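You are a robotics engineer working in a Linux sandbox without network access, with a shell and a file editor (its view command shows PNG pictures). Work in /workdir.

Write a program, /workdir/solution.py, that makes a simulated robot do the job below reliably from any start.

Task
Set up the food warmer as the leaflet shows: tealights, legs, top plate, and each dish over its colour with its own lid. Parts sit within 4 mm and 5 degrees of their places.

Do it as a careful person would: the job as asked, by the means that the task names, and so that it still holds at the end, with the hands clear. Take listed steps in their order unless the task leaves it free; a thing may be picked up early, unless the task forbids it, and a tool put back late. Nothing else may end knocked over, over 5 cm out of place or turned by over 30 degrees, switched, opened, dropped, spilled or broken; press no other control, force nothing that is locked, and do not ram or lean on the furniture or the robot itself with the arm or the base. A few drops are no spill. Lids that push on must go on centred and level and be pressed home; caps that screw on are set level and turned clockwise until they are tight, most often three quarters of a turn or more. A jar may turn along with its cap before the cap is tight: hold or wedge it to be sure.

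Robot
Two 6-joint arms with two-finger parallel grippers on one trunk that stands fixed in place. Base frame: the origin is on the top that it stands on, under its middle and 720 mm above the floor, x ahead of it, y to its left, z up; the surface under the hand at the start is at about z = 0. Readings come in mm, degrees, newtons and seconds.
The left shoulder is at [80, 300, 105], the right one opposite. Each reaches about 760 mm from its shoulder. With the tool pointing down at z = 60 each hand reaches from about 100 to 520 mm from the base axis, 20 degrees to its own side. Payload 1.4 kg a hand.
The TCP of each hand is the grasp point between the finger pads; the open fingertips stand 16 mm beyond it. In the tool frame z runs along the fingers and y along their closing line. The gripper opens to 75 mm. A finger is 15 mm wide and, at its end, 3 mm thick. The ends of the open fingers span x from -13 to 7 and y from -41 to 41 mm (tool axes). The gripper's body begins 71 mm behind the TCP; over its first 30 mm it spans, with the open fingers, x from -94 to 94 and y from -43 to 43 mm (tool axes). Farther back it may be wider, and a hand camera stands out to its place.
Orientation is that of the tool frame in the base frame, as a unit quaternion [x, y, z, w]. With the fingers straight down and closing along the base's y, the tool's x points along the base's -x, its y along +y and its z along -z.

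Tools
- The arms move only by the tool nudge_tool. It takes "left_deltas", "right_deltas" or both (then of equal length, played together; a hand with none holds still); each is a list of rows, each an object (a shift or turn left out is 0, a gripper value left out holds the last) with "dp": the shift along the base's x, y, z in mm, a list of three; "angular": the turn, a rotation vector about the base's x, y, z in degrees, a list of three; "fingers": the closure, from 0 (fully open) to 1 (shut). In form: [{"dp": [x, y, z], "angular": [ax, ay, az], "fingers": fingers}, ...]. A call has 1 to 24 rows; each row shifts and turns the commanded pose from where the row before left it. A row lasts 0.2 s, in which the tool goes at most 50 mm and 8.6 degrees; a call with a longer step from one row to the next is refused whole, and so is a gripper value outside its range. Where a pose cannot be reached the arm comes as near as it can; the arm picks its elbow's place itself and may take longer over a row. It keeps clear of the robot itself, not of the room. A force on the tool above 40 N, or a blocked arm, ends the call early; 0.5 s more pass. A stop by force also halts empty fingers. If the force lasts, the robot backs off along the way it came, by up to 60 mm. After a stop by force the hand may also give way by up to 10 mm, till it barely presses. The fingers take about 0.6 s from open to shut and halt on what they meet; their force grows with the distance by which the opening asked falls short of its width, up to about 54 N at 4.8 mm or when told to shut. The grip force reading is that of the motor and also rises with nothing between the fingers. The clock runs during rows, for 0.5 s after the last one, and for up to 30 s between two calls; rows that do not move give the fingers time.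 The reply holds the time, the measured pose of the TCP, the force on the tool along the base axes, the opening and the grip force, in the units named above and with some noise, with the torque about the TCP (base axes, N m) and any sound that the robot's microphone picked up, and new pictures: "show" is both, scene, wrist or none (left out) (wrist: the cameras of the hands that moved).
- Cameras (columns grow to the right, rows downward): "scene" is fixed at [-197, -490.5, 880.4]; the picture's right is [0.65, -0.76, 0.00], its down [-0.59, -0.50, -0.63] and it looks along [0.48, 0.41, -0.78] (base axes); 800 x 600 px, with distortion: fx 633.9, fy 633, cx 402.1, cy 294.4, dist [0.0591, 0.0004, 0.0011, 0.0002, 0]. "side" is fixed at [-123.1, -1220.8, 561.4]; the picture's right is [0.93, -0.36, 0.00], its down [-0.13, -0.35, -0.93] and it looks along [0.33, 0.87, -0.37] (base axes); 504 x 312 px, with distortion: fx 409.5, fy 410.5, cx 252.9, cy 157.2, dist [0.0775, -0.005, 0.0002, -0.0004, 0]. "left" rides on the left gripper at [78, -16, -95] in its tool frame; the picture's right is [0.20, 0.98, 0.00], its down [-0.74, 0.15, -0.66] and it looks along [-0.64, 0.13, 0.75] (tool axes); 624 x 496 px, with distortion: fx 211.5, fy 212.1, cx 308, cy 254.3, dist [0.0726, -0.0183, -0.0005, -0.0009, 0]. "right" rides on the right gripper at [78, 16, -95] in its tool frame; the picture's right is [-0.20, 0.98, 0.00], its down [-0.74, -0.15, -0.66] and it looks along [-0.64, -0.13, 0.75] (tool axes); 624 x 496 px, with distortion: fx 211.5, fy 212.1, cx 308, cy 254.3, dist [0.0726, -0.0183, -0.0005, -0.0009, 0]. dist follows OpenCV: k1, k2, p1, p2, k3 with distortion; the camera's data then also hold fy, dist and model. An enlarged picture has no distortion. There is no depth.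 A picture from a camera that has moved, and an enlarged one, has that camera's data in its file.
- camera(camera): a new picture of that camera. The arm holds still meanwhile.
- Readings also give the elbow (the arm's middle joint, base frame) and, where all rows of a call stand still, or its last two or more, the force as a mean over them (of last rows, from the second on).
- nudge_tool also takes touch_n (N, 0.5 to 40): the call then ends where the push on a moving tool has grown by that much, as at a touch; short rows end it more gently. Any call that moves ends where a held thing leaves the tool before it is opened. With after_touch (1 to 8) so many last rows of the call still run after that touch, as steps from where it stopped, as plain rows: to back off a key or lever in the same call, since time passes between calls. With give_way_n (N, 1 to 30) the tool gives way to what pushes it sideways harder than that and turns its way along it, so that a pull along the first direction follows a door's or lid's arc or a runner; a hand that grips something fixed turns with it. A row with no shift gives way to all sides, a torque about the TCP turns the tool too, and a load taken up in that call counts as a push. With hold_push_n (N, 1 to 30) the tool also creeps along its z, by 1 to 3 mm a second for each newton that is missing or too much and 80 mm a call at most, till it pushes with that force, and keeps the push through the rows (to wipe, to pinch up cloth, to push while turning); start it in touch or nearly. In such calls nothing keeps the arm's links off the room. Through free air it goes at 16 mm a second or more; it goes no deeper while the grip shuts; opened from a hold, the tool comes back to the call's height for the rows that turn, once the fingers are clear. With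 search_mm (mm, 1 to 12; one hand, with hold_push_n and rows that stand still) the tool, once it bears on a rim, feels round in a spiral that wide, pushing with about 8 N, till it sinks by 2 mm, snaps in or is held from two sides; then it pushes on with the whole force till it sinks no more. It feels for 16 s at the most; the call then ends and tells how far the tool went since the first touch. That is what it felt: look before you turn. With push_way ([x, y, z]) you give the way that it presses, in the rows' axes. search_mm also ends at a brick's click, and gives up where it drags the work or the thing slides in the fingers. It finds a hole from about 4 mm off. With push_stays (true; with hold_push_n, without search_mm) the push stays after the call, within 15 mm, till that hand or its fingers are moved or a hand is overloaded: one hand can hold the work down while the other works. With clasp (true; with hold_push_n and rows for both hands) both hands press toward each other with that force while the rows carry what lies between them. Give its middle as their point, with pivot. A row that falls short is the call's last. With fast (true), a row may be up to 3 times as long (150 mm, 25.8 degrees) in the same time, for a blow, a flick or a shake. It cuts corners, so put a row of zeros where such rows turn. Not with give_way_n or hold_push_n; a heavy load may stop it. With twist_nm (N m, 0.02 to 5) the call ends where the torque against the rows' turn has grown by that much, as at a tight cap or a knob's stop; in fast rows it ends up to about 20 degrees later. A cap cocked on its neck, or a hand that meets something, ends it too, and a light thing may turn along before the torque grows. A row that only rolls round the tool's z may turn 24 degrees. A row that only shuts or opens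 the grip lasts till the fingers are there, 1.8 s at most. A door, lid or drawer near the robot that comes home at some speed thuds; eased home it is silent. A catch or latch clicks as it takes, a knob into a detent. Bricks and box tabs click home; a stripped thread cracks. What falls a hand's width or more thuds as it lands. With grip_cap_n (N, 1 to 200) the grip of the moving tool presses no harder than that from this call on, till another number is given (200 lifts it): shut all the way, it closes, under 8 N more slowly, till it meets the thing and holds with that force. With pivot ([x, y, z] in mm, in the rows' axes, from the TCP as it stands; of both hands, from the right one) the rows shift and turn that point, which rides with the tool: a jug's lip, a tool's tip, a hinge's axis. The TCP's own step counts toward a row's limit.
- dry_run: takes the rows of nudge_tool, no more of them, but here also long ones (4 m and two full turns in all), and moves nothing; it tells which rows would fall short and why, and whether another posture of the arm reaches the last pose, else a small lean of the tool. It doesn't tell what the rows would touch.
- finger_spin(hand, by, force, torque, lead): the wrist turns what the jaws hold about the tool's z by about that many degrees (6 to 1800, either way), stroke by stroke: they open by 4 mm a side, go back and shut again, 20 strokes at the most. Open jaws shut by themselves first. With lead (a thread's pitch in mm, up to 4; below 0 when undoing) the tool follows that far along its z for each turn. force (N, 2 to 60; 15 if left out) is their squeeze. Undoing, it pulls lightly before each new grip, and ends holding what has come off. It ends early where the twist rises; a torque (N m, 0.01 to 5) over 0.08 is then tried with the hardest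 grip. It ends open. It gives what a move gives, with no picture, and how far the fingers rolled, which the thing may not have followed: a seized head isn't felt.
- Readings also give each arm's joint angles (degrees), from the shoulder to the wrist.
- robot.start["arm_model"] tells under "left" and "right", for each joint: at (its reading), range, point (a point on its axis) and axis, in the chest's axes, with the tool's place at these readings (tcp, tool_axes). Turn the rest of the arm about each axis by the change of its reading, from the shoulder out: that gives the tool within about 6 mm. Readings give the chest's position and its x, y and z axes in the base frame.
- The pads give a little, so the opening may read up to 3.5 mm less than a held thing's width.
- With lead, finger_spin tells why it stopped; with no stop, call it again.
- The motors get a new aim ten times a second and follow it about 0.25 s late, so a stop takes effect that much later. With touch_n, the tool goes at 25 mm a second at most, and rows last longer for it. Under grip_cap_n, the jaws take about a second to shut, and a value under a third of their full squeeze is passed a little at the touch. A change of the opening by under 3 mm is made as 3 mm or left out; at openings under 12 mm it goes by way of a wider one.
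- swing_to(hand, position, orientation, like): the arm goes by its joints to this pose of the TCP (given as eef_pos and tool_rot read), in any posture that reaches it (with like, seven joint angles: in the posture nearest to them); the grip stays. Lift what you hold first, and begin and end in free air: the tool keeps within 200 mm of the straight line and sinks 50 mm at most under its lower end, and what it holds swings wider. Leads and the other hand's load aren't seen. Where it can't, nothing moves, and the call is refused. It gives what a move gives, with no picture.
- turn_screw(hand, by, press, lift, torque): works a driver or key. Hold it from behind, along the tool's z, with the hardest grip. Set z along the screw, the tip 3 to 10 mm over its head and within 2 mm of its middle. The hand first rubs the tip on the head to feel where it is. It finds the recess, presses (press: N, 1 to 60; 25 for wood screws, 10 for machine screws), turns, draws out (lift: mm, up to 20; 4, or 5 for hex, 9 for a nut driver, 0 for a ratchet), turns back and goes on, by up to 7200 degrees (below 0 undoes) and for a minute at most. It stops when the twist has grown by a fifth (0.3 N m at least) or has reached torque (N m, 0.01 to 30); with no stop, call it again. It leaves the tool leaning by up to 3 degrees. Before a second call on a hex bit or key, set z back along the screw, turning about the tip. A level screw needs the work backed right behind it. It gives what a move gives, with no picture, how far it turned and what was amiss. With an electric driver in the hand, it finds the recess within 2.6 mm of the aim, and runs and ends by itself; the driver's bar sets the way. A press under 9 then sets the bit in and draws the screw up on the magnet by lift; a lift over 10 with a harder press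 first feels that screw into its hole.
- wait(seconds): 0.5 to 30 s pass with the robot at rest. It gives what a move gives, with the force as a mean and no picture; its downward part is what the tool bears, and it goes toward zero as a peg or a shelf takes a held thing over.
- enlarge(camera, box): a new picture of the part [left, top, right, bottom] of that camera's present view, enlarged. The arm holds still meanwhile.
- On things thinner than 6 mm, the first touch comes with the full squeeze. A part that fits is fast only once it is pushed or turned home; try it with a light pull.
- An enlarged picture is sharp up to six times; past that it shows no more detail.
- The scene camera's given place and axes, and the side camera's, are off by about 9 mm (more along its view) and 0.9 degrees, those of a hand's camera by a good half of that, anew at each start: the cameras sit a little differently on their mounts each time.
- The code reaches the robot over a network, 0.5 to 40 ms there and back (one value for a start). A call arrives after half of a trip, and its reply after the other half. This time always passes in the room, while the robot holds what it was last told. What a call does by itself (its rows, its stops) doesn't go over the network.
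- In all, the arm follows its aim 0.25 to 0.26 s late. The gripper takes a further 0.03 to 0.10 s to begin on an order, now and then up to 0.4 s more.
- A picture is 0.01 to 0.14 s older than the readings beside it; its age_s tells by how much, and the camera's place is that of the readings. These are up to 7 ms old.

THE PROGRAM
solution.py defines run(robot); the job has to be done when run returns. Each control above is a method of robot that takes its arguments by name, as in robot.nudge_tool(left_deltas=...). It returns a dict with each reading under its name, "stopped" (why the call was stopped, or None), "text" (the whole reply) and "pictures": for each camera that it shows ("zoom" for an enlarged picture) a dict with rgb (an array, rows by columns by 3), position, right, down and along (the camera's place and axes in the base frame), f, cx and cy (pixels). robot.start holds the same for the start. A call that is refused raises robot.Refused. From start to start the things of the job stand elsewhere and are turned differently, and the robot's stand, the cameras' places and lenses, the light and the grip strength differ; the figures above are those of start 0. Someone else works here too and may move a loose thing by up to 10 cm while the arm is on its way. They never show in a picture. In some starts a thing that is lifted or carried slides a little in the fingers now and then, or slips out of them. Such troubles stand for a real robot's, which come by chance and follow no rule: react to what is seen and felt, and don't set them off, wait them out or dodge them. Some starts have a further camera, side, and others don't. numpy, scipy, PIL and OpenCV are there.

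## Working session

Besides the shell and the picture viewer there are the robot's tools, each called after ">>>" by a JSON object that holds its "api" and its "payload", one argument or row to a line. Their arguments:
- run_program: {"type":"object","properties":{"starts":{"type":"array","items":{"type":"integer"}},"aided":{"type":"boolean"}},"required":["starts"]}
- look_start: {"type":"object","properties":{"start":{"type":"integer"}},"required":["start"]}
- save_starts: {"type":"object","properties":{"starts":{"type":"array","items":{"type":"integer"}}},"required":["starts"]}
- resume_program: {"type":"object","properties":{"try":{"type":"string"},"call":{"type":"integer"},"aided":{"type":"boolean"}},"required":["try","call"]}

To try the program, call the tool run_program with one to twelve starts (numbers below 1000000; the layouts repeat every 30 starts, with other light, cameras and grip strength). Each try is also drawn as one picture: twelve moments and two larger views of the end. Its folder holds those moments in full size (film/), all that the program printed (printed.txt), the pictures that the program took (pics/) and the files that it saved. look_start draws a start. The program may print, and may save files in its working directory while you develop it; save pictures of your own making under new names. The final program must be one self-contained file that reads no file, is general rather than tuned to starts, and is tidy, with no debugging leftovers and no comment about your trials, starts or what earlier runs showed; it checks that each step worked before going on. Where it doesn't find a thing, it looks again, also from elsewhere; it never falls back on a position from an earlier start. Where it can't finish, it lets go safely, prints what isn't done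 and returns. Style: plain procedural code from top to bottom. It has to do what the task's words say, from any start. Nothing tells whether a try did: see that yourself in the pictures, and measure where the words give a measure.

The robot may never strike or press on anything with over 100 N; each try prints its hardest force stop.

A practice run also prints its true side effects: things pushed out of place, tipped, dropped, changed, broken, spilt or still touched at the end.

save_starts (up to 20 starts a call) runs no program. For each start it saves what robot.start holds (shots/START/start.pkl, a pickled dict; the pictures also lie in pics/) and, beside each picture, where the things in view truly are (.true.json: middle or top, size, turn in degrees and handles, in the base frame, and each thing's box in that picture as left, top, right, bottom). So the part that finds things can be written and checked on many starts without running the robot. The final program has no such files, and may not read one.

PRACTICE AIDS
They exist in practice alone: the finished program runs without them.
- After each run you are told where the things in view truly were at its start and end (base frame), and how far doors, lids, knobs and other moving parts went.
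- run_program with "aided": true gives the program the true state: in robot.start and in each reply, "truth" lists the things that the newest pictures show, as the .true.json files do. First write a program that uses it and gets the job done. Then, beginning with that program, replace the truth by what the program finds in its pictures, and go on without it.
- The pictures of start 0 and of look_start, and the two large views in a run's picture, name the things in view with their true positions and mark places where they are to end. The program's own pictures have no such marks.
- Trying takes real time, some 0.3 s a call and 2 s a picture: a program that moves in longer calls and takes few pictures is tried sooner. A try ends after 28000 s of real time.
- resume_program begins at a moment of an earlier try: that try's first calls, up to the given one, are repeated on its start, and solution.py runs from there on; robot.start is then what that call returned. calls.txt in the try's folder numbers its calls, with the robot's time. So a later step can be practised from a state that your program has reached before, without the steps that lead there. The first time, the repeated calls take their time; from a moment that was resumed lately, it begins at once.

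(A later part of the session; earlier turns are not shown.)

```bash
cd /workdir && cat src/5_look.py src/3_arms.py
```

```text
# ---------------------------------------------------------------------------------------------------- looking

# Posts from which a hand camera overlooks the board: radius, bearing, height and lean.
LOOKOUTS = [[(200, 0, 160), (200, -30, 160), (200, -60, 160), (380, -35, 150, 15)],
            [(260, 10, 160, 5), (300, -20, 170, 10), (300, -55, 170, 10), (160, -25, 160)]]


def photograph(job, side):
    forget_drift(job["arms"][side])
    return job["robot"].camera(camera=side)["pictures"][side]


def tour(job, lookouts):
    """Pictures from each hand at its lookouts. The other hand keeps out of the way meanwhile."""
    pictures = {}
    for side in SIDES:
        park(job, [other for other in SIDES if other != side])
        pictures[side] = []
        for post in [(200, 30, 160)] * (side == "right") + lookouts:
            go_to_post(job, side, *post)
            pictures[side].append(photograph(job, side))
    return pictures


def lessons(job):
    """What has been learnt of the arms' errors so far, to go back to."""
    return {side: {key: arm[key] for key in ("errors", "error_doubt")} for side, arm in job["arms"].items()}


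def relocate(job, views, before, reaches):
    """Fits the views and all known things afresh, from what had been learnt before. Returns what locate does."""
    for side in SIDES:
        job["arms"][side].update(before[side])
    return locate(job["arms"], views, known(job), reaches)


def floor_for(job, thing):
    return job["board"]["T"][2, 3] + (PLATE_RAILS if thing["kind"] == "plate" else 0)


def map_parts(job, pictures, board_guess, unlearnt):
    """Builds the map from one guess at the board's pose. Each round of finds sharpens the views for the next."""
    arms, board = job["arms"], job["board"]
    for side in SIDES:
        arms[side].update(unlearnt[side])
    views = [view_of(arms[side], picture) for side in SIDES for picture in pictures[side]]
    for thing in job["things"]:
        thing.update(T=None, doubt=doubt_for(thing["kind"], ANYWHERE), seen=True)
    board["T"] = board_guess
    board["T"] = relocate(job, views, unlearnt, (32, 26, 20, 14, 8, 5, 3))[0][0]
    for _ in range(3):
        for thing in job["things"]:
            if thing["T"] is None:
                support, T = find(views, thing, known(job), floor_for(job, thing))
                thing["T"] = T if support > 0.45 else None
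                if thing is job["base"] and support > 0.45 and not read_marks(views, thing):
                    thing["T"] = None
        for thing, T, _, support in zip(known(job), *relocate(job, views, unlearnt, (24, 16, 10, 6, 3, 2))):
            thing["T"] = thing["home"] = T if support > 0.5 or thing is board else None
        complete = len(known(job)) == len(job["things"])
        parts = known(job, board)
        if not find_again(views, board, parts, refit(views, board, parts, board["T"], doubt_for("board", FIXED))[0]):
            if complete:
                return True
    return False


def survey(job):
    """Finds the board and all parts, and how the cameras and the arms' readings are off."""
    arms, unlearnt = job["arms"], lessons(job)
    pictures = {side: [] for side in SIDES}
    for lookouts in LOOKOUTS:
        views, calibrated = [], True
        for side, taken in tour(job, lookouts).items():
            pictures[side] += taken
            arms[side].update(unlearnt[side])
            arms[side]["cast"] = colour_cast([view_of(arms[side], picture) for picture in pictures[side]])
            calibrated &= calibrate_mount(arms[side], pictures[side])
            views += [view_of(arms[side], picture) for picture in pictures[side]]
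        for guess in guesses(views, job["board"], BOARD_TOP)[:3] if calibrated else []:
            if map_parts(job, pictures, guess, unlearnt):
                return
    raise RuntimeError("not found: " + ", ".join(thing["name"] for thing in job["things"] if thing["T"] is None))


def keep_heading(thing, T):
    """T, turned end for end if that is nearer to how the thing stood."""
    return T @ spun(180) if T[:2, 0] @ thing["T"][:2, 0] < 0 else T


def find_again(views, thing, others, share):
    """Seeks a thing of whose outline only that share shows where it should. Tells whether it was found elsewhere."""
    better, T = refit(views, thing, others, thing["T"], doubt_for(thing["kind"], ROUGH))
    if better < 0.7 and not thing["placed"]:
        better, T = find(views, thing, others, thing["T"][2, 3])
    if better > max(0.6, share + 0.12):
        thing["T"] = keep_heading(thing, T)
    return better > max(0.6, share + 0.12)


def likely_poses(job, thing):
    """Poses that a thing held or just let go may be near, each with its doubt and a handicap if it is a wild one."""
    sides = holders(job, thing)
    start = carried_pose(job, thing) if sides else thing["T"]
    if len(sides) != 1:
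        return [(start, doubt_for(thing["kind"], slack), handicap)
                for slack, handicap in ((RELEASED, 0), (ASKEW, 0.1), (TUMBLED, 0.25))]
    tool = tool_of(job["arms"][sides[0]])
    if thing["kind"] != "plate":
        return [(T, doubt_in_hand(tool, T, slack), handicap) for T, slack, handicap in
                ((start, GRIPPED, 0), (raised(start, -10), SUNK, 0.1), (start, SLID, 0.02), (start, SWUNG, 0.25))]
    hinge = pose(tool[:3, 3], start[:3, :3])
    droops = np.outer((0, 10, 20, 30), (np.sign((inv(start) @ tool)[1, 3]), 0, 0))
    return [(T, doubt_in_hand(hinge, T, HANGING), 0) for T in hinge @ pose(rotation=turn(droops)) @ inv(hinge) @ start]


def look_closely(job, views, thing, others):
    """Fits a thing that is held or has just been let go. The latter has to fit well to count as seen."""
    best = (0.35, carried_pose(job, thing) if holders(job, thing) else thing["T"])
    for start, doubt, handicap in likely_poses(job, thing):
        if best[0] < 0.8:
            share, T = refit(views, thing, others, start, doubt)
            best = max(best, (share - handicap, T), key=lambda entry: entry[0])
    thing["seen"], thing["T"] = best[0] > (0.35 if holders(job, thing) else 0.55), best[1]
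    for side in holders(job, thing):
        job["arms"][side]["in_hand"] = inv(tool_of(job["arms"][side])) @ thing["T"]


def look(job, sides, wanted=(), loose=None):
    """Brings all that shows in those hands' cameras up to date, and the wanted things with most care.

    A thing that is held, or the loose one that has just been let go, may be off in any way.
    """
    arms = job["arms"]
    views = [view_of(arms[side], photograph(job, side)) for side in sides]
    loose = loose or next((arms[side]["held"] for side in sides if arms[side]["held"]), None)
    things, before = known(job, loose), lessons(job)
    for view in views:
        view["in_front"] += [(gripper_shape(arm["opening"]), inv(view["tool"] @ view["mount"]) @ tool_of(arm))
                             for arm in arms.values() if arm is not view["arm"]]
    hiding = [behind(view, [loose] * bool(loose)) for view in views]
    for thing in things:
        slack = FIXED if thing is job["board"] else NEAR if thing in wanted else SETTLED
        thing["doubt"] = doubt_for(thing["kind"], slack)
    poses, shown, support = locate(arms, hiding, things, (14, 8, 5, 3, 2))
    suspects = [(thing, share) for thing, amount, share in zip(things[1:], shown[1:], support[1:])
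                if (amount > 5 and share < 0.65 if thing in wanted else
                    amount > 20 and share < 0.4 and not thing["placed"])]
    base_before = job["base"]["T"]
    if any([find_again(hiding, thing, known(job, thing, loose), share) for thing, share in suspects]):
        for thing in things:
            thing["T"] = job["base"]["T"] @ inv(base_before) @ thing["T"] if thing["placed"] else thing["T"]
        for side in SIDES:
            arms[side].update(before[side])
        poses, shown, support = locate(arms, hiding, things, (14, 8, 5, 3, 2))
    for thing, T, amount, share in zip(things, poses, shown, support):
        thing["T"] = T
        if amount > (5 if thing in wanted else 20) and thing is not job["board"] and not thing["placed"]:
            thing["seen"] = share > (0.4 if thing in wanted else 0.25)
    if loose:
        look_closely(job, [dict(view, tool=fitted["tool"]) for view, fitted in zip(views, hiding)], loose, things)
    for thing in [*wanted, *[loose] * bool(loose)]:
        if not thing["seen"] and not holders(job, thing):
            raise RuntimeError(f"the {thing['name']} isn't where it was")


def seek(job, views, thing, others):
    """The thing's support and pose in the views: where it was, upright on the board, or lying in any way."""
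    best = refit(views, thing, others, thing["T"], doubt_for(thing["kind"], ASKEW))
    if best[0] < 0.7:
        best = max(best, find(views, thing, others, floor_for(job, thing)), key=lambda entry: entry[0])
    for start in [thing["T"]] + wild_guesses(views, thing, others) if best[0] < 0.8 else []:
        share, T = refit(views, thing, others, start, doubt_for(thing["kind"], TUMBLED))
        if share - 0.05 > best[0] and foot_of(thing, T) > job["board"]["T"][2, 3] - BOARD_TOP - 3:
            best = share - 0.05, T
    return best


def search(job):
    """Looks over everything from the lookouts, for the things that are lost and for others that have shifted."""
    for lookouts in LOOKOUTS:
        pictures = tour(job, lookouts)
        views = [view_of(job["arms"][side], picture) for side in SIDES for picture in pictures[side]]
        lost = [thing for thing in known(job) if not thing["seen"]]
        others = known(job, *lost)
        for other in others:
            other["doubt"] = doubt_for(other["kind"], FIXED if other is job["board"] else SETTLED)
        _, shown, support = locate(job["arms"], views, others, (12, 6, 3, 2))
        suspects = [(other, share) for other, amount, share in zip(others[1:], shown[1:], support[1:])
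                    if amount > 15 and share < 0.55]
        for thing, share in [(thing, 0) for thing in lost] + suspects:
            better, T = seek(job, views, thing, [other for other in known(job, thing) if other["seen"]])
            if better > max(0.5, share + 0.15):
                thing.update(T=keep_heading(thing, T), seen=True, placed=False)
        if all(thing["seen"] for thing in lost):
            break


# ---------------------------------------------------------------------------------------------------- arms

def read_tool(reply, side):
    return pose(reply[side + "_eef_pos"], Rotation.from_quat(reply[side + "_tool_rot"]).as_matrix())


def new_arm(start, side):
    """An arm's measures from the robot's own model, and what will be learnt about its errors."""
    model = start["arm_model"][side]
    points = np.array(model["point"])[[0, 1, 3, 4, 5, 6]] + start["chest position"]
    axes = np.array(model["axis"])[[0, 1, 3, 4, 5, 6]]
    tool = pose(np.add(model["tcp"], start["chest position"]), np.array(model["tool_axes"]).T)
    wrist = points[5] + axes[5] * np.dot(points[4] - points[5], axes[5])
    forearm = points[3] - points[2]
    read = read_tool(start, side)
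    mount = inv(read) @ camera_of(start["pictures"][side])
    return {"side": side, "foot": points[0, :2], "shoulder": (norm(points[1, :2] - points[0, :2]), points[1, 2]),
            "upper": norm(points[2] - points[1]), "fore": norm(forearm), "drop": norm(points[3] - wrist),
            "wrist": apply(inv(tool), wrist), "pitch_limit": model["range"][4][1], "roll_limit": model["range"][6][1],
            "pitch_zero": model["at"][4] - np.degrees(np.arcsin(forearm[2] / norm(forearm)) + np.arcsin(tool[2, 0])),
            "read_mount": mount, "mount": mount, "cast": np.zeros(3),
            "errors": np.zeros(15), "error_doubt": np.diag(np.square(OFFSETS + DRIFT)),
            "read": read, "aim": read, "last_look": read, "opening": start[side + "_opening"],
            "held": None, "in_hand": None, "span": None, "outward": 1 if side == "left" else -1}


# An arm's errors: an offset at each joint and a steady shift, then the drift of the hand that these leave unexplained.
OFFSETS = (1.0, 0.7, 0.8, 3.0, 2.5, 2.5, 8, 8, 5)
DRIFT = (0.9, 0.9, 1.1, 0.3, 0.3, 0.25)


def posture(arm, T):
    """For tool poses: how the tool moves with each of the arm's errors, and how many degrees are to spare."""
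    tcp, z = T[..., :3, 3], T[..., :3, 2]
    wrist = tcp + T[..., :3, :3] @ arm["wrist"]
    out = wrist - (*arm["foot"], 0)
    out[..., 2] = 0
    out /= norm(out, axis=-1, keepdims=True)
    up = np.broadcast_to((0, 0, 1.0), out.shape)
    across = np.cross(up, out)
    nod = np.cross(z, across)
    nod /= norm(nod, axis=-1, keepdims=True)
    shoulder = (*arm["foot"], arm["shoulder"][1]) + arm["shoulder"][0] * out
    knuckle = wrist + arm["drop"] * np.cross(nod, across)
    span = norm(knuckle - shoulder, axis=-1)
    rise = np.arctan2((knuckle - shoulder)[..., 2], np.sum((knuckle - shoulder) * out, axis=-1))
    a, b = arm["upper"], arm["fore"]
    upper_rise = rise + np.arccos(np.clip((a * a + span * span - b * b) / (2 * a * span), -1, 1))
    fore_rise = rise - np.arccos(np.clip((b * b + span * span - a * a) / (2 * b * span), -1, 1))
    elbow = shoulder + a * (np.cos(upper_rise)[..., None] * out + np.sin(upper_rise)[..., None] * up)
    pitch = arm["pitch_zero"] + np.degrees(fore_rise - np.arcsin(nod[..., 2]))
    roll = np.degrees(np.arccos(np.clip(-np.sum(T[..., :3, 0] * nod, axis=-1), -1, 1)))
    bend = np.degrees(upper_rise - fore_rise)
    spare = np.minimum.reduce([arm["pitch_limit"] - pitch, arm["roll_limit"] - roll, (bend - 22) / 2, (145 - bend) / 2])
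    joints = [(up, shoulder - arm["shoulder"][0] * out), (across, shoulder), (across, elbow), (across, knuckle),
              (nod, wrist), (z, wrist)]
    rates = np.stack([np.concatenate([np.radians(np.cross(axis, tcp - point)), axis], axis=-1)
                      for axis, point in joints], axis=-1)
    steady = np.broadcast_to(np.c_[np.eye(6)[:, :3], np.eye(6)], rates.shape[:-1] + (9,))
    return np.concatenate([rates, steady], axis=-1), spare


def true_pose(arm, read):
    return shifted(read, posture(arm, read)[0] @ arm["errors"])


def reading_for(arm, T):
    """What the motors read when the tool truly is at T."""
    read = T
    for _ in range(3):
        read = shifted(T, -posture(arm, read)[0] @ arm["errors"])
    return read


def tool_of(arm):
    return true_pose(arm, arm["read"])


def spare_at(arm, T):
    return posture(arm, reading_for(arm, T))[1]


def forget_drift(arm):
    """What the last look told of the hand's drift holds the less, the farther the hand has moved since."""
    step = gap(arm["read"], arm["last_look"])
    keep = np.r_[np.ones(9), np.full(6, 0.9 * np.exp(-norm(step[:3]) / 200 - norm(step[3:]) / 60))]
    arm["errors"] = arm["errors"] * keep
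    arm["error_doubt"] = arm["error_doubt"] * np.outer(keep, keep) + np.diag((1 - keep ** 2) * np.r_[[0] * 9, DRIFT] ** 2)
    arm["last_look"] = arm["read"]


def view_of(arm, picture):
    """A hand camera's picture, with the pose of the hand as far as it is known and the gripper in front."""
    read = camera_of(picture) @ inv(arm["read_mount"])
    rgb = picture["rgb"].astype(np.float32)
    gripper = gripper_shape(arm["opening"])
    free = np.ones(rgb.shape[:2], np.float32)
    for face in project(lens_of(picture), apply(inv(arm["mount"]), gripper["points"]))[gripper["faces"]]:
        if face.min() > -500:
            cv2.fillConvexPoly(free, face.round().astype(np.int32), 0)
    free[int(0.78 * len(free)):] = 0
    return {"arm": arm, "rgb": rgb, "tones": tones(cv2.blur(rgb, (2, 2), anchor=(0, 0))), "lens": lens_of(picture),
            "cast": arm["cast"], "read": read, "tool": true_pose(arm, read), "mount": arm["mount"],
            "in_front": [(gripper, inv(arm["mount"]))], "free": cv2.erode(free, np.ones((7, 7)))}


def calibrate_mount(arm, pictures):
    """Finds how the camera truly sits on the hand, from where it shows the open fingers. Tells whether they fit."""
    views = [dict(view_of(arm, picture), tool=np.eye(4), in_front=[]) for picture in pictures]
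    fingers, doubt = {"shape": gripper_shape(arm["opening"])}, np.diag([25] * 3 + [0.09] * 3)
    tries = [refit(views, fingers, [], pose(shift), doubt) for shift in product((-9, 0, 9), repeat=3)]
    support, T = refit(views, fingers, [], max(tries, key=lambda entry: entry[0])[1], doubt)
    arm["mount"] = inv(T) @ arm["mount"]
    return support > 0.7


def locate(arms, views, things, reaches):
    """Fits the views and the things, and learns from it how the arms' readings err. Returns what fit tells."""
    rates = np.zeros((len(views), 6, len(arms), 15))
    for i, view in enumerate(views):
        view["expected"] = true_pose(view["arm"], view["read"])
        rates[i, :, SIDES.index(view["arm"]["side"])] = posture(view["arm"], view["read"])[0]
    rates = rates.reshape(6 * len(views), -1)
    error_doubt = block_diag(*[arms[side]["error_doubt"] for side in SIDES])
    own = np.tile(DRIFT, len(views)) * (0.7 if len(views) > 2 else 0.15)
    doubt = rates @ error_doubt @ rates.T + np.diag(own ** 2)
    poses, after, shown, support = fit(views, doubt, things, reaches)
    gain = error_doubt @ rates.T @ inv(doubt)
    lesson = gain @ np.concatenate([gap(T, view["read"]) - gap(view["expected"], view["read"])
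                                    for T, view in zip(poses, views)])
    error_doubt -= gain @ (doubt - after[:len(doubt), :len(doubt)]) @ gain.T
    for i, side in enumerate(SIDES):
        arms[side]["errors"] = arms[side]["errors"] + lesson[15 * i:15 * i + 15]
        arms[side]["error_doubt"] = error_doubt[15 * i:15 * i + 15, 15 * i:15 * i + 15]
    for view, T in zip(views, poses):
        view["tool"] = view["expected"] = T
    return poses[len(views):], shown, support
```

```bash
cd /workdir && cat src/dev.py lg.sh && ls | head -80 && ls runs 2>/dev/null | tail -20
```

```text
# ==== development instrumentation ====
import os, pickle, time, traceback
np.set_printoptions(precision=1, suppress=True, linewidth=220)
_log = open("log.txt", "w"); _raw = open("raw.pkl", "wb")
_S = {"call": 0, "reply": None, "pics": [], "job": None}
_print = print
def print(*a, **k):
    _print(*a, **k)
    if not k:
        _print(f"[{_S['call']}] !!!!", *a, file=_log, flush=True)
def log(*a):
    _print(f"[{_S['call']}]", *a, file=_log, flush=True)
def _p(T):
    return f"{T[:3,3]} yaw {yaw_of(T):.1f} tilt {tilt_of(T):.1f}"
class _Proxy:
    def __init__(s, robot):
        s.r = robot; s.start = robot.start; s.Refused = robot.Refused
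    def nudge_tool(s, **k):
        fault = _S.get("fault")
        if fault and fault["side"] + "_deltas" in k:
            n = len(k[fault["side"] + "_deltas"])
            if fault["row"] < n - 1:
                _S["fault"] = None; r = fault["row"]
                k = {a: [dict(x) for x in b[:min(r + 3, n)]] for a, b in k.items()}
                k[fault["side"] + "_deltas"][r]["fingers"] = fault["open"]
                log("INJECT", fault); _FAULTS[fault["kind"]] -= 1
                s.nudge_tool(**k)
                rep = s.nudge_tool(**{fault["side"] + "_deltas": [{}, {}, {"fingers": 1}, {}, {}]})
                return dict(rep, stopped="injected")
            fault["row"] = max(fault["row"] - n, 0)
        _S["call"] += 1
        rep = s.r.nudge_tool(**k)
        for side in SIDES:
            rows = k.get(side + "_deltas")
            if rows:
                d = np.sum([r.get("dp", [0, 0, 0]) for r in rows], axis=0); a = np.sum([r.get("angular", [0, 0, 0]) for r in rows], axis=0)
                before = read_tool(_S["reply"] or s.start, side); got = gap(read_tool(rep, side), before)
                log(f"   .{side[0]} n{len(rows)} cmd {np.r_[d,a].astype(float)} got {got} at {np.array(rep[side+'_eef_pos'])} F {np.array(rep[side+'_wrist_force'])} op {rep[side+'_opening']} g {rep[side+'_gripper_force']} t {rep['t']}")
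        extra = [l for l in rep["text"].split("\n") if not l.startswith(("t:", "left_", "right_", "chest", "left joints allow", "right joints allow", "head pan"))]
        if rep["stopped"] or extra: log("   STOP/TEXT", rep["stopped"], extra)
        _S["reply"] = rep
        pickle.dump((_S["call"], k, {a: b for a, b in rep.items() if a not in ("pictures", "text")}), _raw); _raw.flush()
        return rep
    def wait(s, **k):
        _S["call"] += 1
        rep = s.r.wait(**k); _S["reply"] = rep
        log("   wait", rep["left_opening"], rep["right_opening"], [l for l in rep["text"].split("\n") if not l.startswith(("t:", "left", "right", "chest", "head pan"))])
        return rep
    def camera(s, **k):
        _S["call"] += 1
        rep = s.r.camera(**k)
        _S["pics"].append((_S["call"], k["camera"], rep["pictures"][k["camera"]], rep.get("truth")))
        return rep
def overlay(job, side, picture, k=2):
    arm = job["arms"][side]; view = view_of(arm, picture); cam = view["tool"] @ view["mount"]
    things = known(job)
    e = expected_edges(view, [(t["shape"], inv(cam) @ t["T"]) for t in things] + view["in_front"], len(things) + 1)
    im = cv2.resize((255 * (view["rgb"] / 255.) ** 0.7).astype(np.uint8), None, fx=k, fy=k, interpolation=cv2.INTER_CUBIC)
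    if e is not None:
        off, cl = match_edges(view, e, np.full(len(e["index"]), 3.0))
        for p, o, c in zip(e["pixels"], off, cl):
            cv2.circle(im, (int((p[0] + .5) * k * 8 - 4), int((p[1] + .5) * k * 8 - 4)), 8, (0, 255, 255) if c > .3 and abs(o) < 1.2 else (255, 0, 255), -1, cv2.LINE_AA, 3)
    return im
def _dump(job, name, extra=None):
    os.makedirs("states", exist_ok=True)
    pickle.dump(({k: v for k, v in job.items() if k != "robot"}, extra), open(f"states/{_S['call']:04d}_{name}.pkl", "wb"))
def _truth(thing, truth):
    name = {"dish": f"{thing['colour']} dish", "lid": f"{thing['colour']} dish lid", "leg": "warmer leg", "plate": "top plate", "base": "warmer base", "tealight": "tealight"}.get(thing["kind"])
    truth = truth.get("things", []) if isinstance(truth, dict) else truth or []
    c = [t for t in truth if t["name"] == name]
    if not c: return ""
    t = min(c, key=lambda t: norm(np.array(t["centre"]) - thing["T"][:3, 3]))
    return f"TRUE {t['centre'][:2]} foot {t['foot_top_z'][0]} yaw {t['yaw']} tilt {t['tilt']}"
_look, _refit, _locate = look, refit, locate
def refit(views, thing, others, T, slack):
    r = _refit(views, thing, others, T, slack)
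    if _S.get("in_look"): log(f"      refit {thing['name']} slack {np.sqrt(slack[2,2]):.1f}/{np.sqrt(slack[0,0]):.1f} support {r[0]:.2f} change {gap(r[1], T)}")
    return r
def locate(arms, views, things, reaches):
    before = [true_pose(v["arm"], v["read"]) for v in views]
    r = _locate(arms, views, things, reaches)
    log("      locate cam change", *[gap(v["tool"], b) for v, b in zip(views[:2], before)], " ".join(f"{t['name'].replace(' ','')}:{a:.0f}/{b:.2f}" for t, a, b in zip(things, r[1], r[2]) if a > 3))
    return r
def look(job, sides, wanted=(), loose=None, **k):
    _dump(job, "look", (list(sides), [t["name"] for t in wanted], loose and loose["name"]))
    n = len(_S["pics"]); before = {t["name"]: t["T"] for t in known(job)}; t0 = time.process_time(); _S["in_look"] = True
    try:
        return _look(job, sides, wanted, loose, **k)
    finally:
        _S["in_look"] = False
        truth = _S["pics"][-1][3]
        for t in [*wanted, *([loose] if loose else []), *[job["arms"][s]["held"] for s in list(sides)[:1] if job["arms"][s]["held"]]]:
            log(f"   look {t['name']} {_p(t['T'])} change {gap(t['T'], before[t['name']])} {_truth(t, truth)} cpu {time.process_time()-t0:.1f}")
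        os.makedirs("ov", exist_ok=True)
        for call, side, picture, _ in _S["pics"][n:]:
            cv2.imwrite(f"ov/{call:04d}_{side}.jpg", overlay(job, side, picture)[..., ::-1], [1, 88])
        del _S["pics"][:]
def _wrap(name, describe):
    inner = globals()[name]
    def outer(job, *a, **k):
        log(name.upper(), describe(job, *a, **k))
        r = inner(job, *a, **k)
        if name == "survey":
            _dump(job, "survey")
            for t in known(job): log("   ", t["name"], _p(t["T"]))
            for arm in job["arms"].values(): log("   errors", arm["errors"], "mount", gap(arm["mount"], arm["read_mount"]), "cast", arm["cast"] * 10)
        if name == "settle":
            log("   settled", *[gap(g, tool_of(job["arms"][s])) for s, g in a[0].items()])
        if name == "move_on" and a[0]["placed"]: log("INSTALLED", a[0]["name"])
        if name == "search":
            _dump(job, "searched", _S["lost"])
            for t in known(job):
                if t["name"] in _S["lost"] or t["T"] is not _S["before"][t["name"]]: log("   FOUND?", t["name"], t["seen"], _p(t["T"]), *{_truth(t, p[3]) for p in _S["pics"]})
            pickle.dump([p[3] for p in _S["pics"]], open(f"states/{_S['call']:04d}_truth.pk", "wb"))
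            del _S["pics"][:]
        return r
    globals()[name] = outer
def _hand(job, s, T):
    arm = job["arms"][s]
    return f"{s} at {T[:3,3]} lean {np.degrees(np.arccos(min(-T[2,2],1))):.0f} roll {(np.degrees(np.arctan2(-T[1,0],-T[0,0]))-azimuth(arm,T)+180)%360-180:.0f}"
_wrap("survey", lambda job: "")
def _lost(job):
    _S["lost"] = [x["name"] for x in known(job) if not x["seen"]]; _dump(job, "search", _S["lost"]); _S["before"] = {x["name"]: x["T"] for x in known(job)}
    return _S["lost"]
_wrap("search", _lost)
_wrap("regain", lambda job, t: "")
_wrap("lay_down", lambda job, t, spot=None: t["name"])
_travel = travel
def travel(job, goals, **k):
    sides = [s for s in goals if job["arms"][s]["held"]]
    if sides and "rng" in _S:
        t = job["arms"][sides[0]]["held"]; rng = _S["rng"]
        if _FAULTS.get(t["kind"], 0) > 0 and rng.random() < _CHANCE[t["kind"]]:
            _S["fault"] = {"kind": t["kind"], "side": sides[rng.integers(len(sides))], "row": int(rng.integers(0, 12 if t["kind"] == "plate" else 26)),
                           "open": 1 - (GRIPS[t["kind"]]["open"] - 4) / 75}
    try: return _travel(job, goals, **k)
    finally: _S["fault"] = None
_FAULTS = {}
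_CHANCE = {"tealight": 0.7, "leg": 0.7, "plate": 0.9, "dish": 0.6, "lid": 0.8}
_wrap("move_on", lambda job, t: t["name"])
_wrap("settle", lambda job, g, *a: "")
_wrap("pick", lambda job, t, grips: t["name"] + " " + "; ".join(_hand(job, s, stance(t["T"]) @ g) for s, g in grips.items()))
_wrap("put_down", lambda job, t, spot=None: t["name"] + (" spot " + _p(spot) if spot is not None else " seat " + _p(seat_of(job, t))))
_wrap("let_go", lambda job, t: t["name"] + " " + _p(t["T"]) + " " + "; ".join(_hand(job, s, tool_of(job["arms"][s])) for s in holders(job, t)))
_attempt = attempt
def attempt(job, step, *a):
    def traced(job, *a):
        try: step(job, *a)
        except ValueError: log(traceback.format_exc()); raise
    return _attempt(job, traced, *a)
_seated = is_seated
def is_seated(thing, seat):
    r = _seated(thing, seat); e = seat_error(thing, seat)
    if e[0] < 30: log("   seated?", thing["name"], r, np.array(e))
    return r
_run = run
def run(robot):
    try:
        _S["rng"] = np.random.default_rng(int(robot.start["pictures"]["left"]["rgb"].sum()) + 1)
        _run(_Proxy(robot))
    except Exception:
        log(traceback.format_exc()); _print(traceback.format_exc()[-600:])
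#!/bin/bash
# lg.sh run from to [grep]
f=$( [ -d runs/$1 ] && echo runs/$1 || ls -d runs/$1* | head -1)/log.txt
awk -v a=$2 -v b=$3 '{n=substr($1,2)+0; if(n>=a&&n<=b) print}' $f | grep -E "${4:-.}" | grep -v "SETTLE " | sed -E 's/ +/ /g; s/\[ /[/g; s/ cpu.*//; s/ t [0-9.]+$//; s/-0\. /0 /g; s/\. / /g; s/\.\]/]/g' | cut -c1-${5:-190}
ba.pkl
build.sh
collect_body.py
core.py
crops.py
dv.py
ed.py
fake.py
fin.py
geo.py
jl.py
kin.py
lg.sh
lk.py
mounts.pkl
par.sh
pics
plan_mc.py
plan_test.py
plot.py
rawcrops.py
runs
shots
sid.py
solution.py
src
src_v1
src_v2
src_v3
src_v4
src_v5
start0
sup.py
sv.py
sv2.py
t1.py
t10.py
t11.py
t12.py
t13.py
t14.py
t15.py
t16.py
t17.py
t18.py
t19.py
t2.py
t20.py
t21.py
t22.py
t23.py
t24.py
t25.py
t26.py
t27.py
t27b.py
t28.py
t29.py
t3.py
t30.py
t31.py
t32.py
t33.py
t4.py
t5.py
t6.py
t7.py
t8.py
t9.py
tmp
vis.py
024_start46
024_start47
024_start48
024_start49
024_start50
024_start51
024_start52
024_start53
025_start44
025_start52
025_start54
025_start55
025_start56
025_start57
025_start58
025_start59
025_start60
025_start61
025_start62
025_start63
```

```bash
cd /workdir && ./lg.sh 025_start63 135 204 '.' 200
```

```text
[135] .l n2 cmd [0 0 -2 0 0 0] got [0.3 -0.4 -0.8 -0.1 -0.1 0 ] at [203.1 36.1 29.9] F [-0.5 0.3 0.3] op 36.7 g 12.9
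[136] .l n2 cmd [0 0 -1.3 0 0 0 ] got [0.6 0.1 -1 -0.1 0.1 0 ] at [203.7 36.2 28.9] F [-0.4 0 0.1] op 36.7 g 12.9
[137] .l n2 cmd [0 0 2.3 0 0 0 ] got [-0.5 0.8 0.1 0.2 0 0 ] at [203.2 37 29 ] F [-2.7 0.9 -1.1] op 36.7 g 12.7
[137] LET_GO tealight 2 [202.9 51.9 8 ] yaw -60.2 tilt 0.1 left at [203.3 51.2 29.2] lean 1 roll -0
[138] .l n3 cmd [0 0 0 0 0 0] got [-0.2 -0.4 -0.2 -0.1 -0.1 0 ] at [203 36.6 28.8] F [-0.9 -0.4 -0.5] op 51.5 g 0.1
[139] .l n9 cmd [0.3 -0.5 46.8 -0.5 -0.1 0.1] got [0 -0.6 44.7 -0.1 0.2 0.1] at [203 36 73.5] F [-0.1 0.1 -0.1] op 51.5 g 0.0
[140] locate cam change [-0.3 -0.3 0.2 0 0 -0.1] board:52/1.00 base:30/1.00 reddish:38/0.68 yellowdish:8/0.84
[140] refit tealight 2 slack 0.7/1.0 support 1.00 change [-1.1 0.2 0 -0.6 -1.1 0 ]
[140] look tealight 2 [201.8 52.1 8.1] yaw -60.2 tilt 1.2 change [-1.1 0.2 0 -0.6 -1.1 0 ] TRUE [210.0, 50.0] foot 8.0 yaw -48.0 tilt 0
[140] MOVE_ON tealight 2
[140] PICK tealight 2 right at [201.8 52.1 29.5] lean 0 roll -2
[141] .l n24 cmd [80 250.5 70.4 1 0 57.9] got [79.6 248.7 73.2 0.8 -0.3 57.8] at [282.6 284.7 146.7] F [-2.2 0.4 -2.1] op 51.5 g 0.0
[142] .l n6 cmd [-18.5 47.3 15.4 0.2 0.1 12.6] got [-17.8 48.1 15.3 0.2 0 12.5] at [264.8 332.8 162 ] F [1.1 -0.5 -0.4] op 51.5 g 0.0
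[143] .r n3 cmd [0 0 0 0 0 0] got [0 0 0 0 0 0] at [219.7 -431.3 157.4] F [0.2 1 -0.6] op 51.9 g 0.1
[144] .r n24 cmd [131.8 221.8 -43.7 0.6 0 56.4] got [130 220.5 -43.6 0.8 0.1 56.5] at [349.7 -210.8 113.8] F [0.1 -0.9 2.2] op 51.9 g 0.1
[145] .r n21 cmd [-140.5 266.2 -38.2 0.5 0 49.1] got [-138.5 265.6 -36.4 0.6 0 48.9] at [211.2 54.8 77.4] F [0.6 -1.9 -0.3] op 51.9 g 0.1
[146] .r n2 cmd [-0.3 2.3 -2.1 -0.2 -0.2 0.3] got [-0.7 2.7 -3 -0.4 0.1 0.4] at [210.5 57.5 74.4] F [0 -1.3 0 ] op 51.9 g 0.0
[147] locate cam change [1.9 -1.2 -2.2 -0.4 -0.6 0 ] board:43/1.00 base:37/0.97 plate:42/0.75 reddish:15/0.91 tealight2:23/1.00
[147] look tealight 2 [202.3 51.7 8 ] yaw -60.2 tilt 0.0 change [0.5 -0.5 0 0 0 0 ] TRUE [210.0, 50.0] foot 8.0 yaw -48.0 tilt 0
[148] .r n2 cmd [-2.2 1.5 -2.8 0.4 -0.1 0 ] got [-2.2 2.5 -3.6 0.3 -0.4 0.1] at [208.3 60 70.8] F [0.2 1.2 -0.3] op 51.9 g 0.0
[148] settled [0.5 -1.4 1.7 0.3 -0.1 -0.2]
[149] .r n8 cmd [0.6 -1.1 -38.8 0.3 -0.1 -0.2] got [0.6 -0.5 -36.4 0.7 -0.4 -0.1] at [208.9 59.5 34.4] F [-0.1 0.5 0.1] op 51.9 g 0.1
[150] .r n2 cmd [0 -0.6 -2.3 0 0 0 ] got [-0.7 -0.9 -3.2 -0.2 0.1 0 ] at [208.2 58.6 31.2] F [-1.5 -2.5 -0.1] op 51.9 g 0.0
[150] settled [0.7 0.3 0.8 -0.1 0.2 -0.2]
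[151] .r n3 cmd [0 0 0 0 0 0] got [0.1 -0.2 -1.1 0 0.2 0 ] at [208.3 58.4 30.1] F [0.9 1.6 0.2] op 37.1 g 11.2
[152] .r n5 cmd [0 -0.4 18.9 0 0.2 0 ] got [-0.3 -1.7 13.7 -0.4 0.1 0.1] at [208 56.7 43.8] F [0.2 0 -0.6] op 37.1 g 11.5
[153] locate cam change [-0.9 0.2 -0.4 0 -0.2 0.1] board:18/1.00 base:41/0.95 plate:26/0.76
[153] refit tealight 2 slack 0.7/1.1 support 1.00 change [0.4 0.9 0.3 0.5 0.5 -0.1]
[153] look tealight 2 [201.3 51.2 22 ] yaw 66.1 tilt 0.6 change [-0.7 1.3 0.3 0.6 0.4 0 ] TRUE [209.0, 49.0] foot 21.0 yaw -48.0 tilt 0
[153] PUT_DOWN tealight 2 seat [233.1 -188.9 21.9] yaw -0.0 tilt 0.0
[154] .r n23 cmd [31.7 -243.4 14.4 6.8 -7.4 -36.2] got [32.7 -240.7 18.7 7.3 -7.5 -36.3] at [240.7 -184 62.5] F [0.5 1.2 -0.9] op 37.1 g 11.0
[155] locate cam change [-1.6 0.4 0.9 -0.2 -0.8 0.3] board:38/0.95 base:149/0.99 plate:110/0.80 reddish:3/0.00 yellowdish:13/0.79 yellowlid:7/0.30 tealight3:25/0.95
[155] refit tealight 2 slack 0.7/1.1 support 0.80 change [-0.4 0.1 -0.1 0.3 -0.5 0 ]
[155] refit tealight 2 slack 2.0/1.8 support 0.10 change [0.3 0.4 0.3 0.3 -0.2 0 ]
[155] refit tealight 2 slack 3.0/3.0 support 0.91 change [-0.2 0.5 0.7 1.7 -2 -0.1]
[155] look base [232.8 -189.2 7.9] yaw 0.1 tilt 0.0 change [-0.3 -0.3 0 0 0 0.1] TRUE [241.0, -190.0] foot 8.0 yaw -90.0 tilt 0
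[155] look tealight 2 [234.8 -184.7 44.3] yaw 29.9 tilt 13.4 change [-1.9 1.4 2.7 1.7 -2.3 0.1] TRUE [240.0, -187.0] foot 40.0 yaw -84.0 tilt 11
[156] .r n3 cmd [1.7 -2.3 -7.2 -1.5 1.9 0.2] got [0.4 -3.4 -7.4 -1.5 1.7 0 ] at [241.1 -187.4 55.1] F [-1.7 -1 -0.2] op 37.1 g 11.3
[157] .r n2 cmd [1.2 1.1 0 0 0 0 ] got [0.7 -0.5 -0.3 0 0.1 0 ] at [241.8 -187.9 54.8] F [-1.2 0 -0.2] op 37.1 g 11.2
[158] .r n2 cmd [0.6 1.6 0 0 0 0 ] got [1.6 1.7 0.6 0 -0.1 0.1] at [243.4 -186.2 55.4] F [-1.5 -0.8 -1.1] op 37.1 g 11.0
[158] settled [-1 -0.1 -0.1 0 0.2 0 ]
[159] locate cam change [0.3 -0.2 0.2 0 -0.2 -0.1] board:34/0.97 base:152/1.00 plate:104/0.83 yellowdish:13/0.72 yellowlid:7/0.30 tealight3:26/1.00
[159] refit tealight 2 slack 0.7/1.1 support 0.86 change [-0.1 -0.2 0.1 0 0.3 0 ]
[159] look base [232.8 -189.1 7.9] yaw 0.1 tilt 0.0 change [0 0.1 0 0 0 0 ] TRUE [241.0, -190.0] foot 8.0 yaw -90.0 tilt 0
[159] look tealight 2 [237.2 -187.8 37.3] yaw 29.9 tilt 11.0 change [0.3 -0.5 0.1 0 0.2 -0.2] TRUE [243.0, -190.0] foot 34.0 yaw -84.0 tilt 8
[160] .r n2 cmd [-1.4 0.5 -4.2 0 -0.1 0.2] got [-0.7 0.8 -3.3 0.2 -0.1 -0.1] at [242.7 -185.4 52.1] F [0.7 -0.8 0.2] op 37.1 g 11.3
[161] .r n2 cmd [-0.7 -0.3 0 0 0 0 ] got [-0.9 0 -0.2 -0.1 0.1 0 ] at [241.8 -185.4 51.9] F [0.4 -0.4 1 ] op 37.1 g 11.5
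[161] settled [0.2 -0.3 -0.7 -0.1 0 0.3]
[162] .r n2 cmd [0.1 -0.2 -2 0 0 0 ] got [0.2 0.1 -1.3 0 0 0 ] at [242 -185.3 50.6] F [1.2 0 0.9] op 37.1 g 11.3
[163] .r n2 cmd [0 -0.3 -2 0 0 0 ] got [0.2 -0.2 -1.9 0.1 -0.1 0 ] at [242.2 -185.5 48.7] F [0.2 -0.2 -0.1] op 37.1 g 11.7
[164] .r n2 cmd [-0.1 -0.1 -2 0 0 0 ] got [-0.7 0.5 -1.9 0 0 0 ] at [241.5 -185 46.8] F [-0.4 -1.7 0.3] op 37.1 g 11.3
[165] .r n2 cmd [0.4 -0.4 -2 0 0 0 ] got [1.4 -0.1 -2 0 -0.1 0 ] at [242.9 -185.1 44.8] F [0.2 -0.2 0.8] op 37.1 g 11.0
[166] .r n2 cmd [-1.5 -0.9 0 0 0 0 ] got [0 -0.4 0.1 0 0 0 ] at [242.9 -185.5 44.9] F [0.4 1 0.5] op 37.1 g 11.3
[167] .r n2 cmd [-1.7 -0.7 -0.1 0 0 0 ] got [-0.8 -0.3 0.3 0.2 -0.6 0.1] at [242.1 -185.8 45.2] F [1.7 0.2 1.8] op 37.1 g 11.3
[168] .r n2 cmd [-1.6 -0.8 -0.2 0 0 0 ] got [-0.5 -0.4 0.2 0.1 -0.1 0 ] at [241.6 -186.2 45.4] F [1.6 0.6 1.5] op 37.1 g 11.1
[169] .r n2 cmd [-1.6 -0.7 -0.4 0 0 0 ] got [-0.2 0 0 0.2 -0.3 0 ] at [241.4 -186.2 45.4] F [0.6 1 1.3] op 37.1 g 11.3
[170] .r n2 cmd [-1.6 -0.8 -0.4 0 0 0 ] got [0 -0.5 0 0 -0.4 -0.1] at [241.4 -186.7 45.4] F [1.3 0 0.8] op 37.1 g 11.4
[171] .r n4 cmd [5.4 3.1 0 0 0 0 ] got [0.7 0.1 -0.5 -0.3 0.6 0.1] at [242.1 -186.6 44.9] F [-0.6 -0.1 1.3] op 37.1 g 11.7
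[171] LET_GO tealight 2 [236.1 -188.2 26.8] yaw 29.9 tilt 11.9 right at [231.9 -190.2 44.9] lean 10 roll -2
[172] .r n3 cmd [0 0 0 0 0 0] got [3.4 -3.9 0.8 -1.3 -1.1 -0.2] at [245.5 -190.5 45.7] F [0.7 -1.3 1.9] op 51.9 g 0.1
[173] .r n10 cmd [5.7 -3.4 47.9 -1 -2 0 ] got [-1 0.5 42.3 -0.1 0.2 0.3] at [244.5 -190 88 ] F [0.3 0 -1 ] op 52.3 g 0.0
[174] locate cam change [-0.7 -0.1 0.1 0 -0.2 0 ] board:37/1.00 base:150/1.00 plate:137/0.81 reddish:3/0.23 yellowdish:13/0.69 redlid:9/0.42 yellowlid:19/0.57 tealight3:23/1.00
[174] refit tealight 2 slack 0.7/1.0 support 0.54 change [0.1 0.2 0.2 0.1 0 0 ]
[174] refit tealight 2 slack 2.5/3.0 support 1.00 change [0.5 -0.8 4.7 0.1 -6.1 0 ]
[174] look base [232.8 -189.2 7.9] yaw 0.1 tilt 0.1 change [0 -0.1 0 0 0 0 ] TRUE [241.0, -190.0] foot 8.0 yaw -90.0 tilt 0
[174] look tealight 2 [233.2 -189.9 26.6] yaw 30.2 tilt 6.1 change [0.5 -0.8 4.7 0.1 -6.1 0 ] TRUE [243.0, -190.0] foot 21.0 yaw -86.0 tilt 7
[174] seated? tealight 2 False [0.8 4.7 6.1]
[174] MOVE_ON tealight 2
[174] seated? tealight 2 False [0.8 4.7 6.1]
[174] PICK tealight 2 right at [230.9 -189.9 47.9] lean 6 roll -3
[175] .r n3 cmd [0 0 0 0 0 0] got [0 0 0 0 0 0] at [244.5 -190 88 ] F [0.7 -0.3 -0.6] op 52.3 g 0.1
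[176] .r n4 cmd [-9.1 4.3 3.2 -2.3 3.9 0 ] got [-8.4 3.1 4.4 -2 3.3 0.2] at [236.1 -186.9 92.4] F [-0.2 -0.2 -0.8] op 52.3 g 0.0
[177] .r n2 cmd [0 0.5 1.5 -0.2 0.3 -0.5] got [-0.6 0.8 1.7 -0.4 0.6 -0.5] at [235.5 -186.1 94.1] F [-0.1 -0.3 0 ] op 52.3 g 0.1
[178] locate cam change [0.1 -0.1 0.1 0 -0.3 -0.1] board:48/1.00 base:145/1.00 plate:122/0.81 reddish:4/0.47 yellowdish:13/0.73 redlid:12/0.56 yellowlid:23/0.69 tealight3:21/1.00
[178] refit tealight 2 slack 0.7/1.0 support 1.00 change [0.2 0.1 0.3 -0.3 -0.9 0 ]
[178] look tealight 2 [233.4 -189.8 26.8] yaw 30.3 tilt 7.0 change [0.2 0.1 0.3 -0.3 -0.9 0 ] TRUE [243.0, -190.0] foot 21.0 yaw -86.0 tilt 7
[178] seated? tealight 2 False [0.9 5 7 ]
[179] .r n2 cmd [-0.5 0.6 -5.8 -0.3 -0.8 0.1] got [0.1 1.3 -5.8 -0.2 -0.7 0 ] at [235.6 -184.8 88.3] F [0.3 -0.4 0.6] op 52.3 g 0.1
[179] settled [-0.1 -1 -0.2 0.1 -0.4 0.1]
[180] .r n8 cmd [5.2 -1.1 -40.4 0.1 -0.4 0.1] got [5.4 0.1 -39.4 0.1 -0.3 -0.1] at [241 -184.7 48.9] F [-0.2 0.6 1.3] op 52.3 g 0.0
[181] .r n2 cmd [-0.2 -1.2 0 0 0 0 ] got [-0.4 -1.5 -1.4 -0.2 -0.3 0.1] at [240.6 -186.2 47.5] F [1.4 0.9 0.1] op 52.3 g 0.0
[181] settled [0.2 0.3 0.4 0.1 0.2 0.1]
[182] .r n3 cmd [0 0 0 0 0 0] got [0 -0.1 0 0 0.1 -0.1] at [240.6 -186.3 47.5] F [1 0.3 -0.7] op 37.1 g 12.2
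[183] .r n5 cmd [-0.1 -0.2 20 0 0.1 -0.1] got [-0.5 -1.8 18.7 -0.2 0.3 0 ] at [240.1 -188.1 66.2] F [-0.8 0.7 -0.7] op 37.1 g 12.7
[184] locate cam change [-0.4 0.7 -0.1 0 -0.2 0.2] board:36/1.00 base:149/1.00 plate:103/0.83 yellowdish:9/0.86 redlid:6/0.37 yellowlid:12/0.49 tealight3:24/1.00
[184] refit tealight 2 slack 0.7/1.1 support 0.92 change [-0.6 0 -0.6 -0.2 1.2 0 ]
[184] look tealight 2 [232 -190.9 44.7] yaw 30.3 tilt 5.4 change [-0.8 0.7 -0.9 -0.2 1.3 0.2] TRUE [242.0, -191.0] foot 40.0 yaw -86.0 tilt 6
[184] PUT_DOWN tealight 2 seat [232.7 -189.2 21.9] yaw 0.1 tilt 0.0
[185] .r n4 cmd [1.6 -0.9 -2.3 5.6 -4 -5.9] got [1.5 -0.6 -0.9 5.4 -4.5 -5.6] at [241.6 -188.7 65.3] F [0.5 0.8 0 ] op 37.1 g 12.7
[186] locate cam change [-0.4 -0.1 0.1 -0.1 -0.3 0.1] board:33/0.97 base:154/1.00 plate:116/0.77 yellowdish:12/0.59 redlid:9/0.59 yellowlid:21/0.69 tealight3:25/0.98
[186] refit tealight 2 slack 0.7/1.1 support 0.90 change [0.3 0.3 0 0.7 -0.8 0.1]
[186] look base [232.5 -189.1 7.9] yaw 0.0 tilt 0.1 change [-0.1 0.1 0 0 0 0 ] TRUE [241.0, -190.0] foot 8.0 yaw -90.0 tilt 0
[186] look tealight 2 [235.6 -189.3 43.6] yaw 24.4 tilt 12.0 change [0.2 0.1 0 0.6 -0.8 0.2] TRUE [244.0, -191.0] foot 37.0 yaw -91.0 tilt 12
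[187] .r n3 cmd [0.5 1.8 -6.5 -0.2 1 -0.3] got [-0.4 1.4 -5.7 0.1 1.3 -0.3] at [241.2 -187.3 59.6] F [0.2 -0.6 1.3] op 37.1 g 12.8
[187] settled [0.9 0.3 -0.8 -0.3 -0.3 0 ]
[188] locate cam change [0.3 -0.3 0.3 0 -0.2 -0.1] board:34/1.00 base:156/1.00 plate:105/0.80 yellowdish:11/0.49 redlid:8/0.56 yellowlid:20/0.69 tealight3:25/1.00
[188] refit tealight 2 slack 0.7/1.1 support 0.97 change [-0.1 -0.3 -0.4 0.1 0.7 0.1]
[188] look base [232.5 -189 7.9] yaw 0.0 tilt 0.1 change [0 0.1 0 0 0 0 ] TRUE [241.0, -190.0] foot 8.0 yaw -90.0 tilt 0
[188] look tealight 2 [235 -188.6 37.7] yaw 23.9 tilt 10.3 change [0.3 -0.6 -0.2 0.1 0.6 0 ] TRUE [244.0, -190.0] foot 32.0 yaw -92.0 tilt 11
[189] .r n2 cmd [0.3 1.2 -4.6 -0.4 -1 0 ] got [0.4 0.8 -4 -0.2 -0.9 -0.2] at [241.6 -186.5 55.6] F [1.1 0.2 0.5] op 37.1 g 12.7
[189] settled [-0.1 0.3 -0.6 -0.1 -0.1 0.2]
[190] .r n2 cmd [-0.1 0.2 -2 0 0 0 ] got [0.9 1.1 -1.8 0 -0.1 0 ] at [242.5 -185.4 53.8] F [0.2 -0.2 0.8] op 37.1 g 13.5
[191] .r n2 cmd [-0.7 -0.5 -2 0 0 0 ] got [0.2 -0.2 -1.7 0 0 0 ] at [242.7 -185.6 52.1] F [0 -0.8 0.7] op 37.1 g 12.7
[192] .r n2 cmd [-0.8 -0.4 -2 0 0 0 ] got [-1.5 -0.8 -2.9 -0.1 0.2 0 ] at [241.2 -186.4 49.2] F [0.1 -0.6 0.5] op 37.1 g 12.4
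[193] .r n2 cmd [0.2 0.2 -1.7 0 0 0 ] got [-0.2 0.3 -0.5 0 -0.1 0 ] at [241 -186.1 48.7] F [-0.7 -0.4 0.6] op 37.1 g 12.4
[194] .r n2 cmd [-1.6 -0.9 0 0 0 0 ] got [0 -0.1 0.1 0 -0.1 0 ] at [241 -186.2 48.8] F [0.8 0 1.7] op 37.1 g 12.9
[195] .r n2 cmd [-1.6 -0.8 -0.1 0 0 0 ] got [-0.3 -0.1 0.1 0.2 -0.2 0 ] at [240.7 -186.3 48.9] F [0.9 -0.3 2.1] op 37.1 g 12.9
[196] .r n2 cmd [-1.6 -0.8 -0.1 0 0 0 ] got [-0.9 -0.7 -0.1 0.1 -0.2 -0.1] at [239.8 -187 48.8] F [1.1 1 1.9] op 37.1 g 12.5
[197] .r n2 cmd [-1.7 -0.7 0 0 0 0 ] got [-1.4 -0.6 0.3 0.2 -0.2 0 ] at [238.4 -187.6 49.1] F [0.9 -0.3 0.9] op 37.1 g 12.7
[198] .r n2 cmd [-1.7 -0.7 -0.2 0 0 0 ] got [-1.1 -0.4 0 0 -0.1 0 ] at [237.3 -188 49.1] F [0.8 0.7 1.1] op 37.1 g 12.6
[199] .r n2 cmd [-1.3 -0.6 -0.2 0 0 0 ] got [-0.4 0 0 0.2 -0.3 0 ] at [236.9 -188 49.1] F [1.6 0.2 1.4] op 37.1 g 12.9
[200] .r n3 cmd [4.5 2 0 0 0 0 ] got [0.8 -0.1 -0.3 -0.5 0.5 0.1] at [237.7 -188.1 48.8] F [-1.4 -0.5 2.3] op 37.1 g 12.6
[200] LET_GO tealight 2 [232.2 -189.5 26.9] yaw 23.9 tilt 11.7 right at [227.9 -191.6 48.4] lean 12 roll -9
[201] .r n3 cmd [0 0 0 0 0 0] got [-0.5 -0.5 -2.4 -0.2 0.5 -0.1] at [237.2 -188.6 46.4] F [0.4 0.4 1 ] op 51.9 g 0.1
[202] .r n9 cmd [1.6 0.6 44.2 -0.1 -0.1 -0.1] got [0.1 0.3 42.6 0 0.1 0 ] at [237.3 -188.3 89 ] F [0.2 0.2 0.7] op 51.9 g 0.1
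[203] locate cam change [-0.9 0.2 -0.2 0 -0.2 0 ] board:45/0.98 base:156/1.00 plate:122/0.78 yellowdish:17/0.74 redlid:13/0.45 yellowlid:25/0.64 leg2:6/0.66 tealight3:22/1.00
[203] refit tealight 2 slack 0.7/1.0 support 0.57 change [-0.1 0.2 0.1 0.2 -0.3 0 ]
[203] refit tealight 2 slack 2.5/3.0 support 1.00 change [-0.2 -0.8 4.1 -0.7 -5.4 0 ]
[203] look base [232.6 -189.1 7.9] yaw 0.0 tilt 0.1 change [0 -0.1 0 0 0 0 ] TRUE [241.0, -190.0] foot 8.0 yaw -90.0 tilt 0
[203] look tealight 2 [232.3 -189.9 26 ] yaw 24.2 tilt 5.4 change [-0.2 -0.8 4.1 -0.7 -5.4 0 ] TRUE [242.0, -190.0] foot 22.0 yaw -93.0 tilt 6
[203] seated? tealight 2 False [0.8 4.1 5.4]
[203] MOVE_ON tealight 2
[203] seated? tealight 2 False [0.8 4.1 5.4]
[203] PICK tealight 2 right at [230.3 -189.6 47.4] lean 5 roll -3
[204] .r n3 cmd [0 0 0 0 0 0] got [0 0 0 0 0 0] at [237.3 -188.3 89 ] F [1 -0.1 -0.6] op 51.9 g 0.1
```

```bash
cd /workdir && python3 crops.py 025_start63 400,380,880,760 3 153 159 174 188 203 140 && grep -n -i "tealight" src/1_models.py && sed -n '/^def tealight/,/^$/p' src/1_models.py && grep -n "BLOCKS" -A12 src/1_models.py | head -40
```

```text
1:"""Sets up the food warmer: tealights, legs, top plate, dishes, lids.
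197:    if kind == "tealight":
211:    "tealight": [(0, 0, 0, 0, 19, 0, 20)],
215:ROUND = ("dish", "lid", "tealight")
226:    "tealight": [(1, 16, (0, 0, 0, 0), (0, 16)), (-1, 16, (0, 0, 0, 0), (22, 28))],
230:OWN_PAINT = {"board": "wood", "base": "black", "plate": "steel", "tealight": "wax", "leg": "walnut"}
205:BLOCKS = {
206-    "board": [(0, 0, 2000, 2000, 0, -60, PLATE_RAILS)],
207-    "base": [(0, 0, 60, 180, 0, 0, BASE_TOP)] + [(0, y, 50, 12, 0, 0, 26) for y in SLOTS],
208-    "plate": [(0, 0, 56, 180, 0, 0, PLATE_THICKNESS)] + [(0, y, 33, 5, 0, 0, 40) for y in HANDLES],
209-    "dish": [(0, 0, 0, 0, 46, 0, DISH_HEIGHT)],
210-    "lid": [(0, 0, 0, 0, 42, 0, 17), (0, 0, 0, 0, 11, 0, 42)],
211-    "tealight": [(0, 0, 0, 0, 19, 0, 20)],
212-    "leg": [(0, 0, 45, 7, 0, 0, LEG_HEIGHT)] + [(x, 0, 0, 0, 5, 0, 90) for x in (-36, 36)],
213-}
214-FLOORS = ("board", "base", "plate")
215-ROUND = ("dish", "lid", "tealight")
216-
217-# Where a part's own paint should (weight > 0) and shouldn't show: weight, height, a rectangle (x, y, half length,
```

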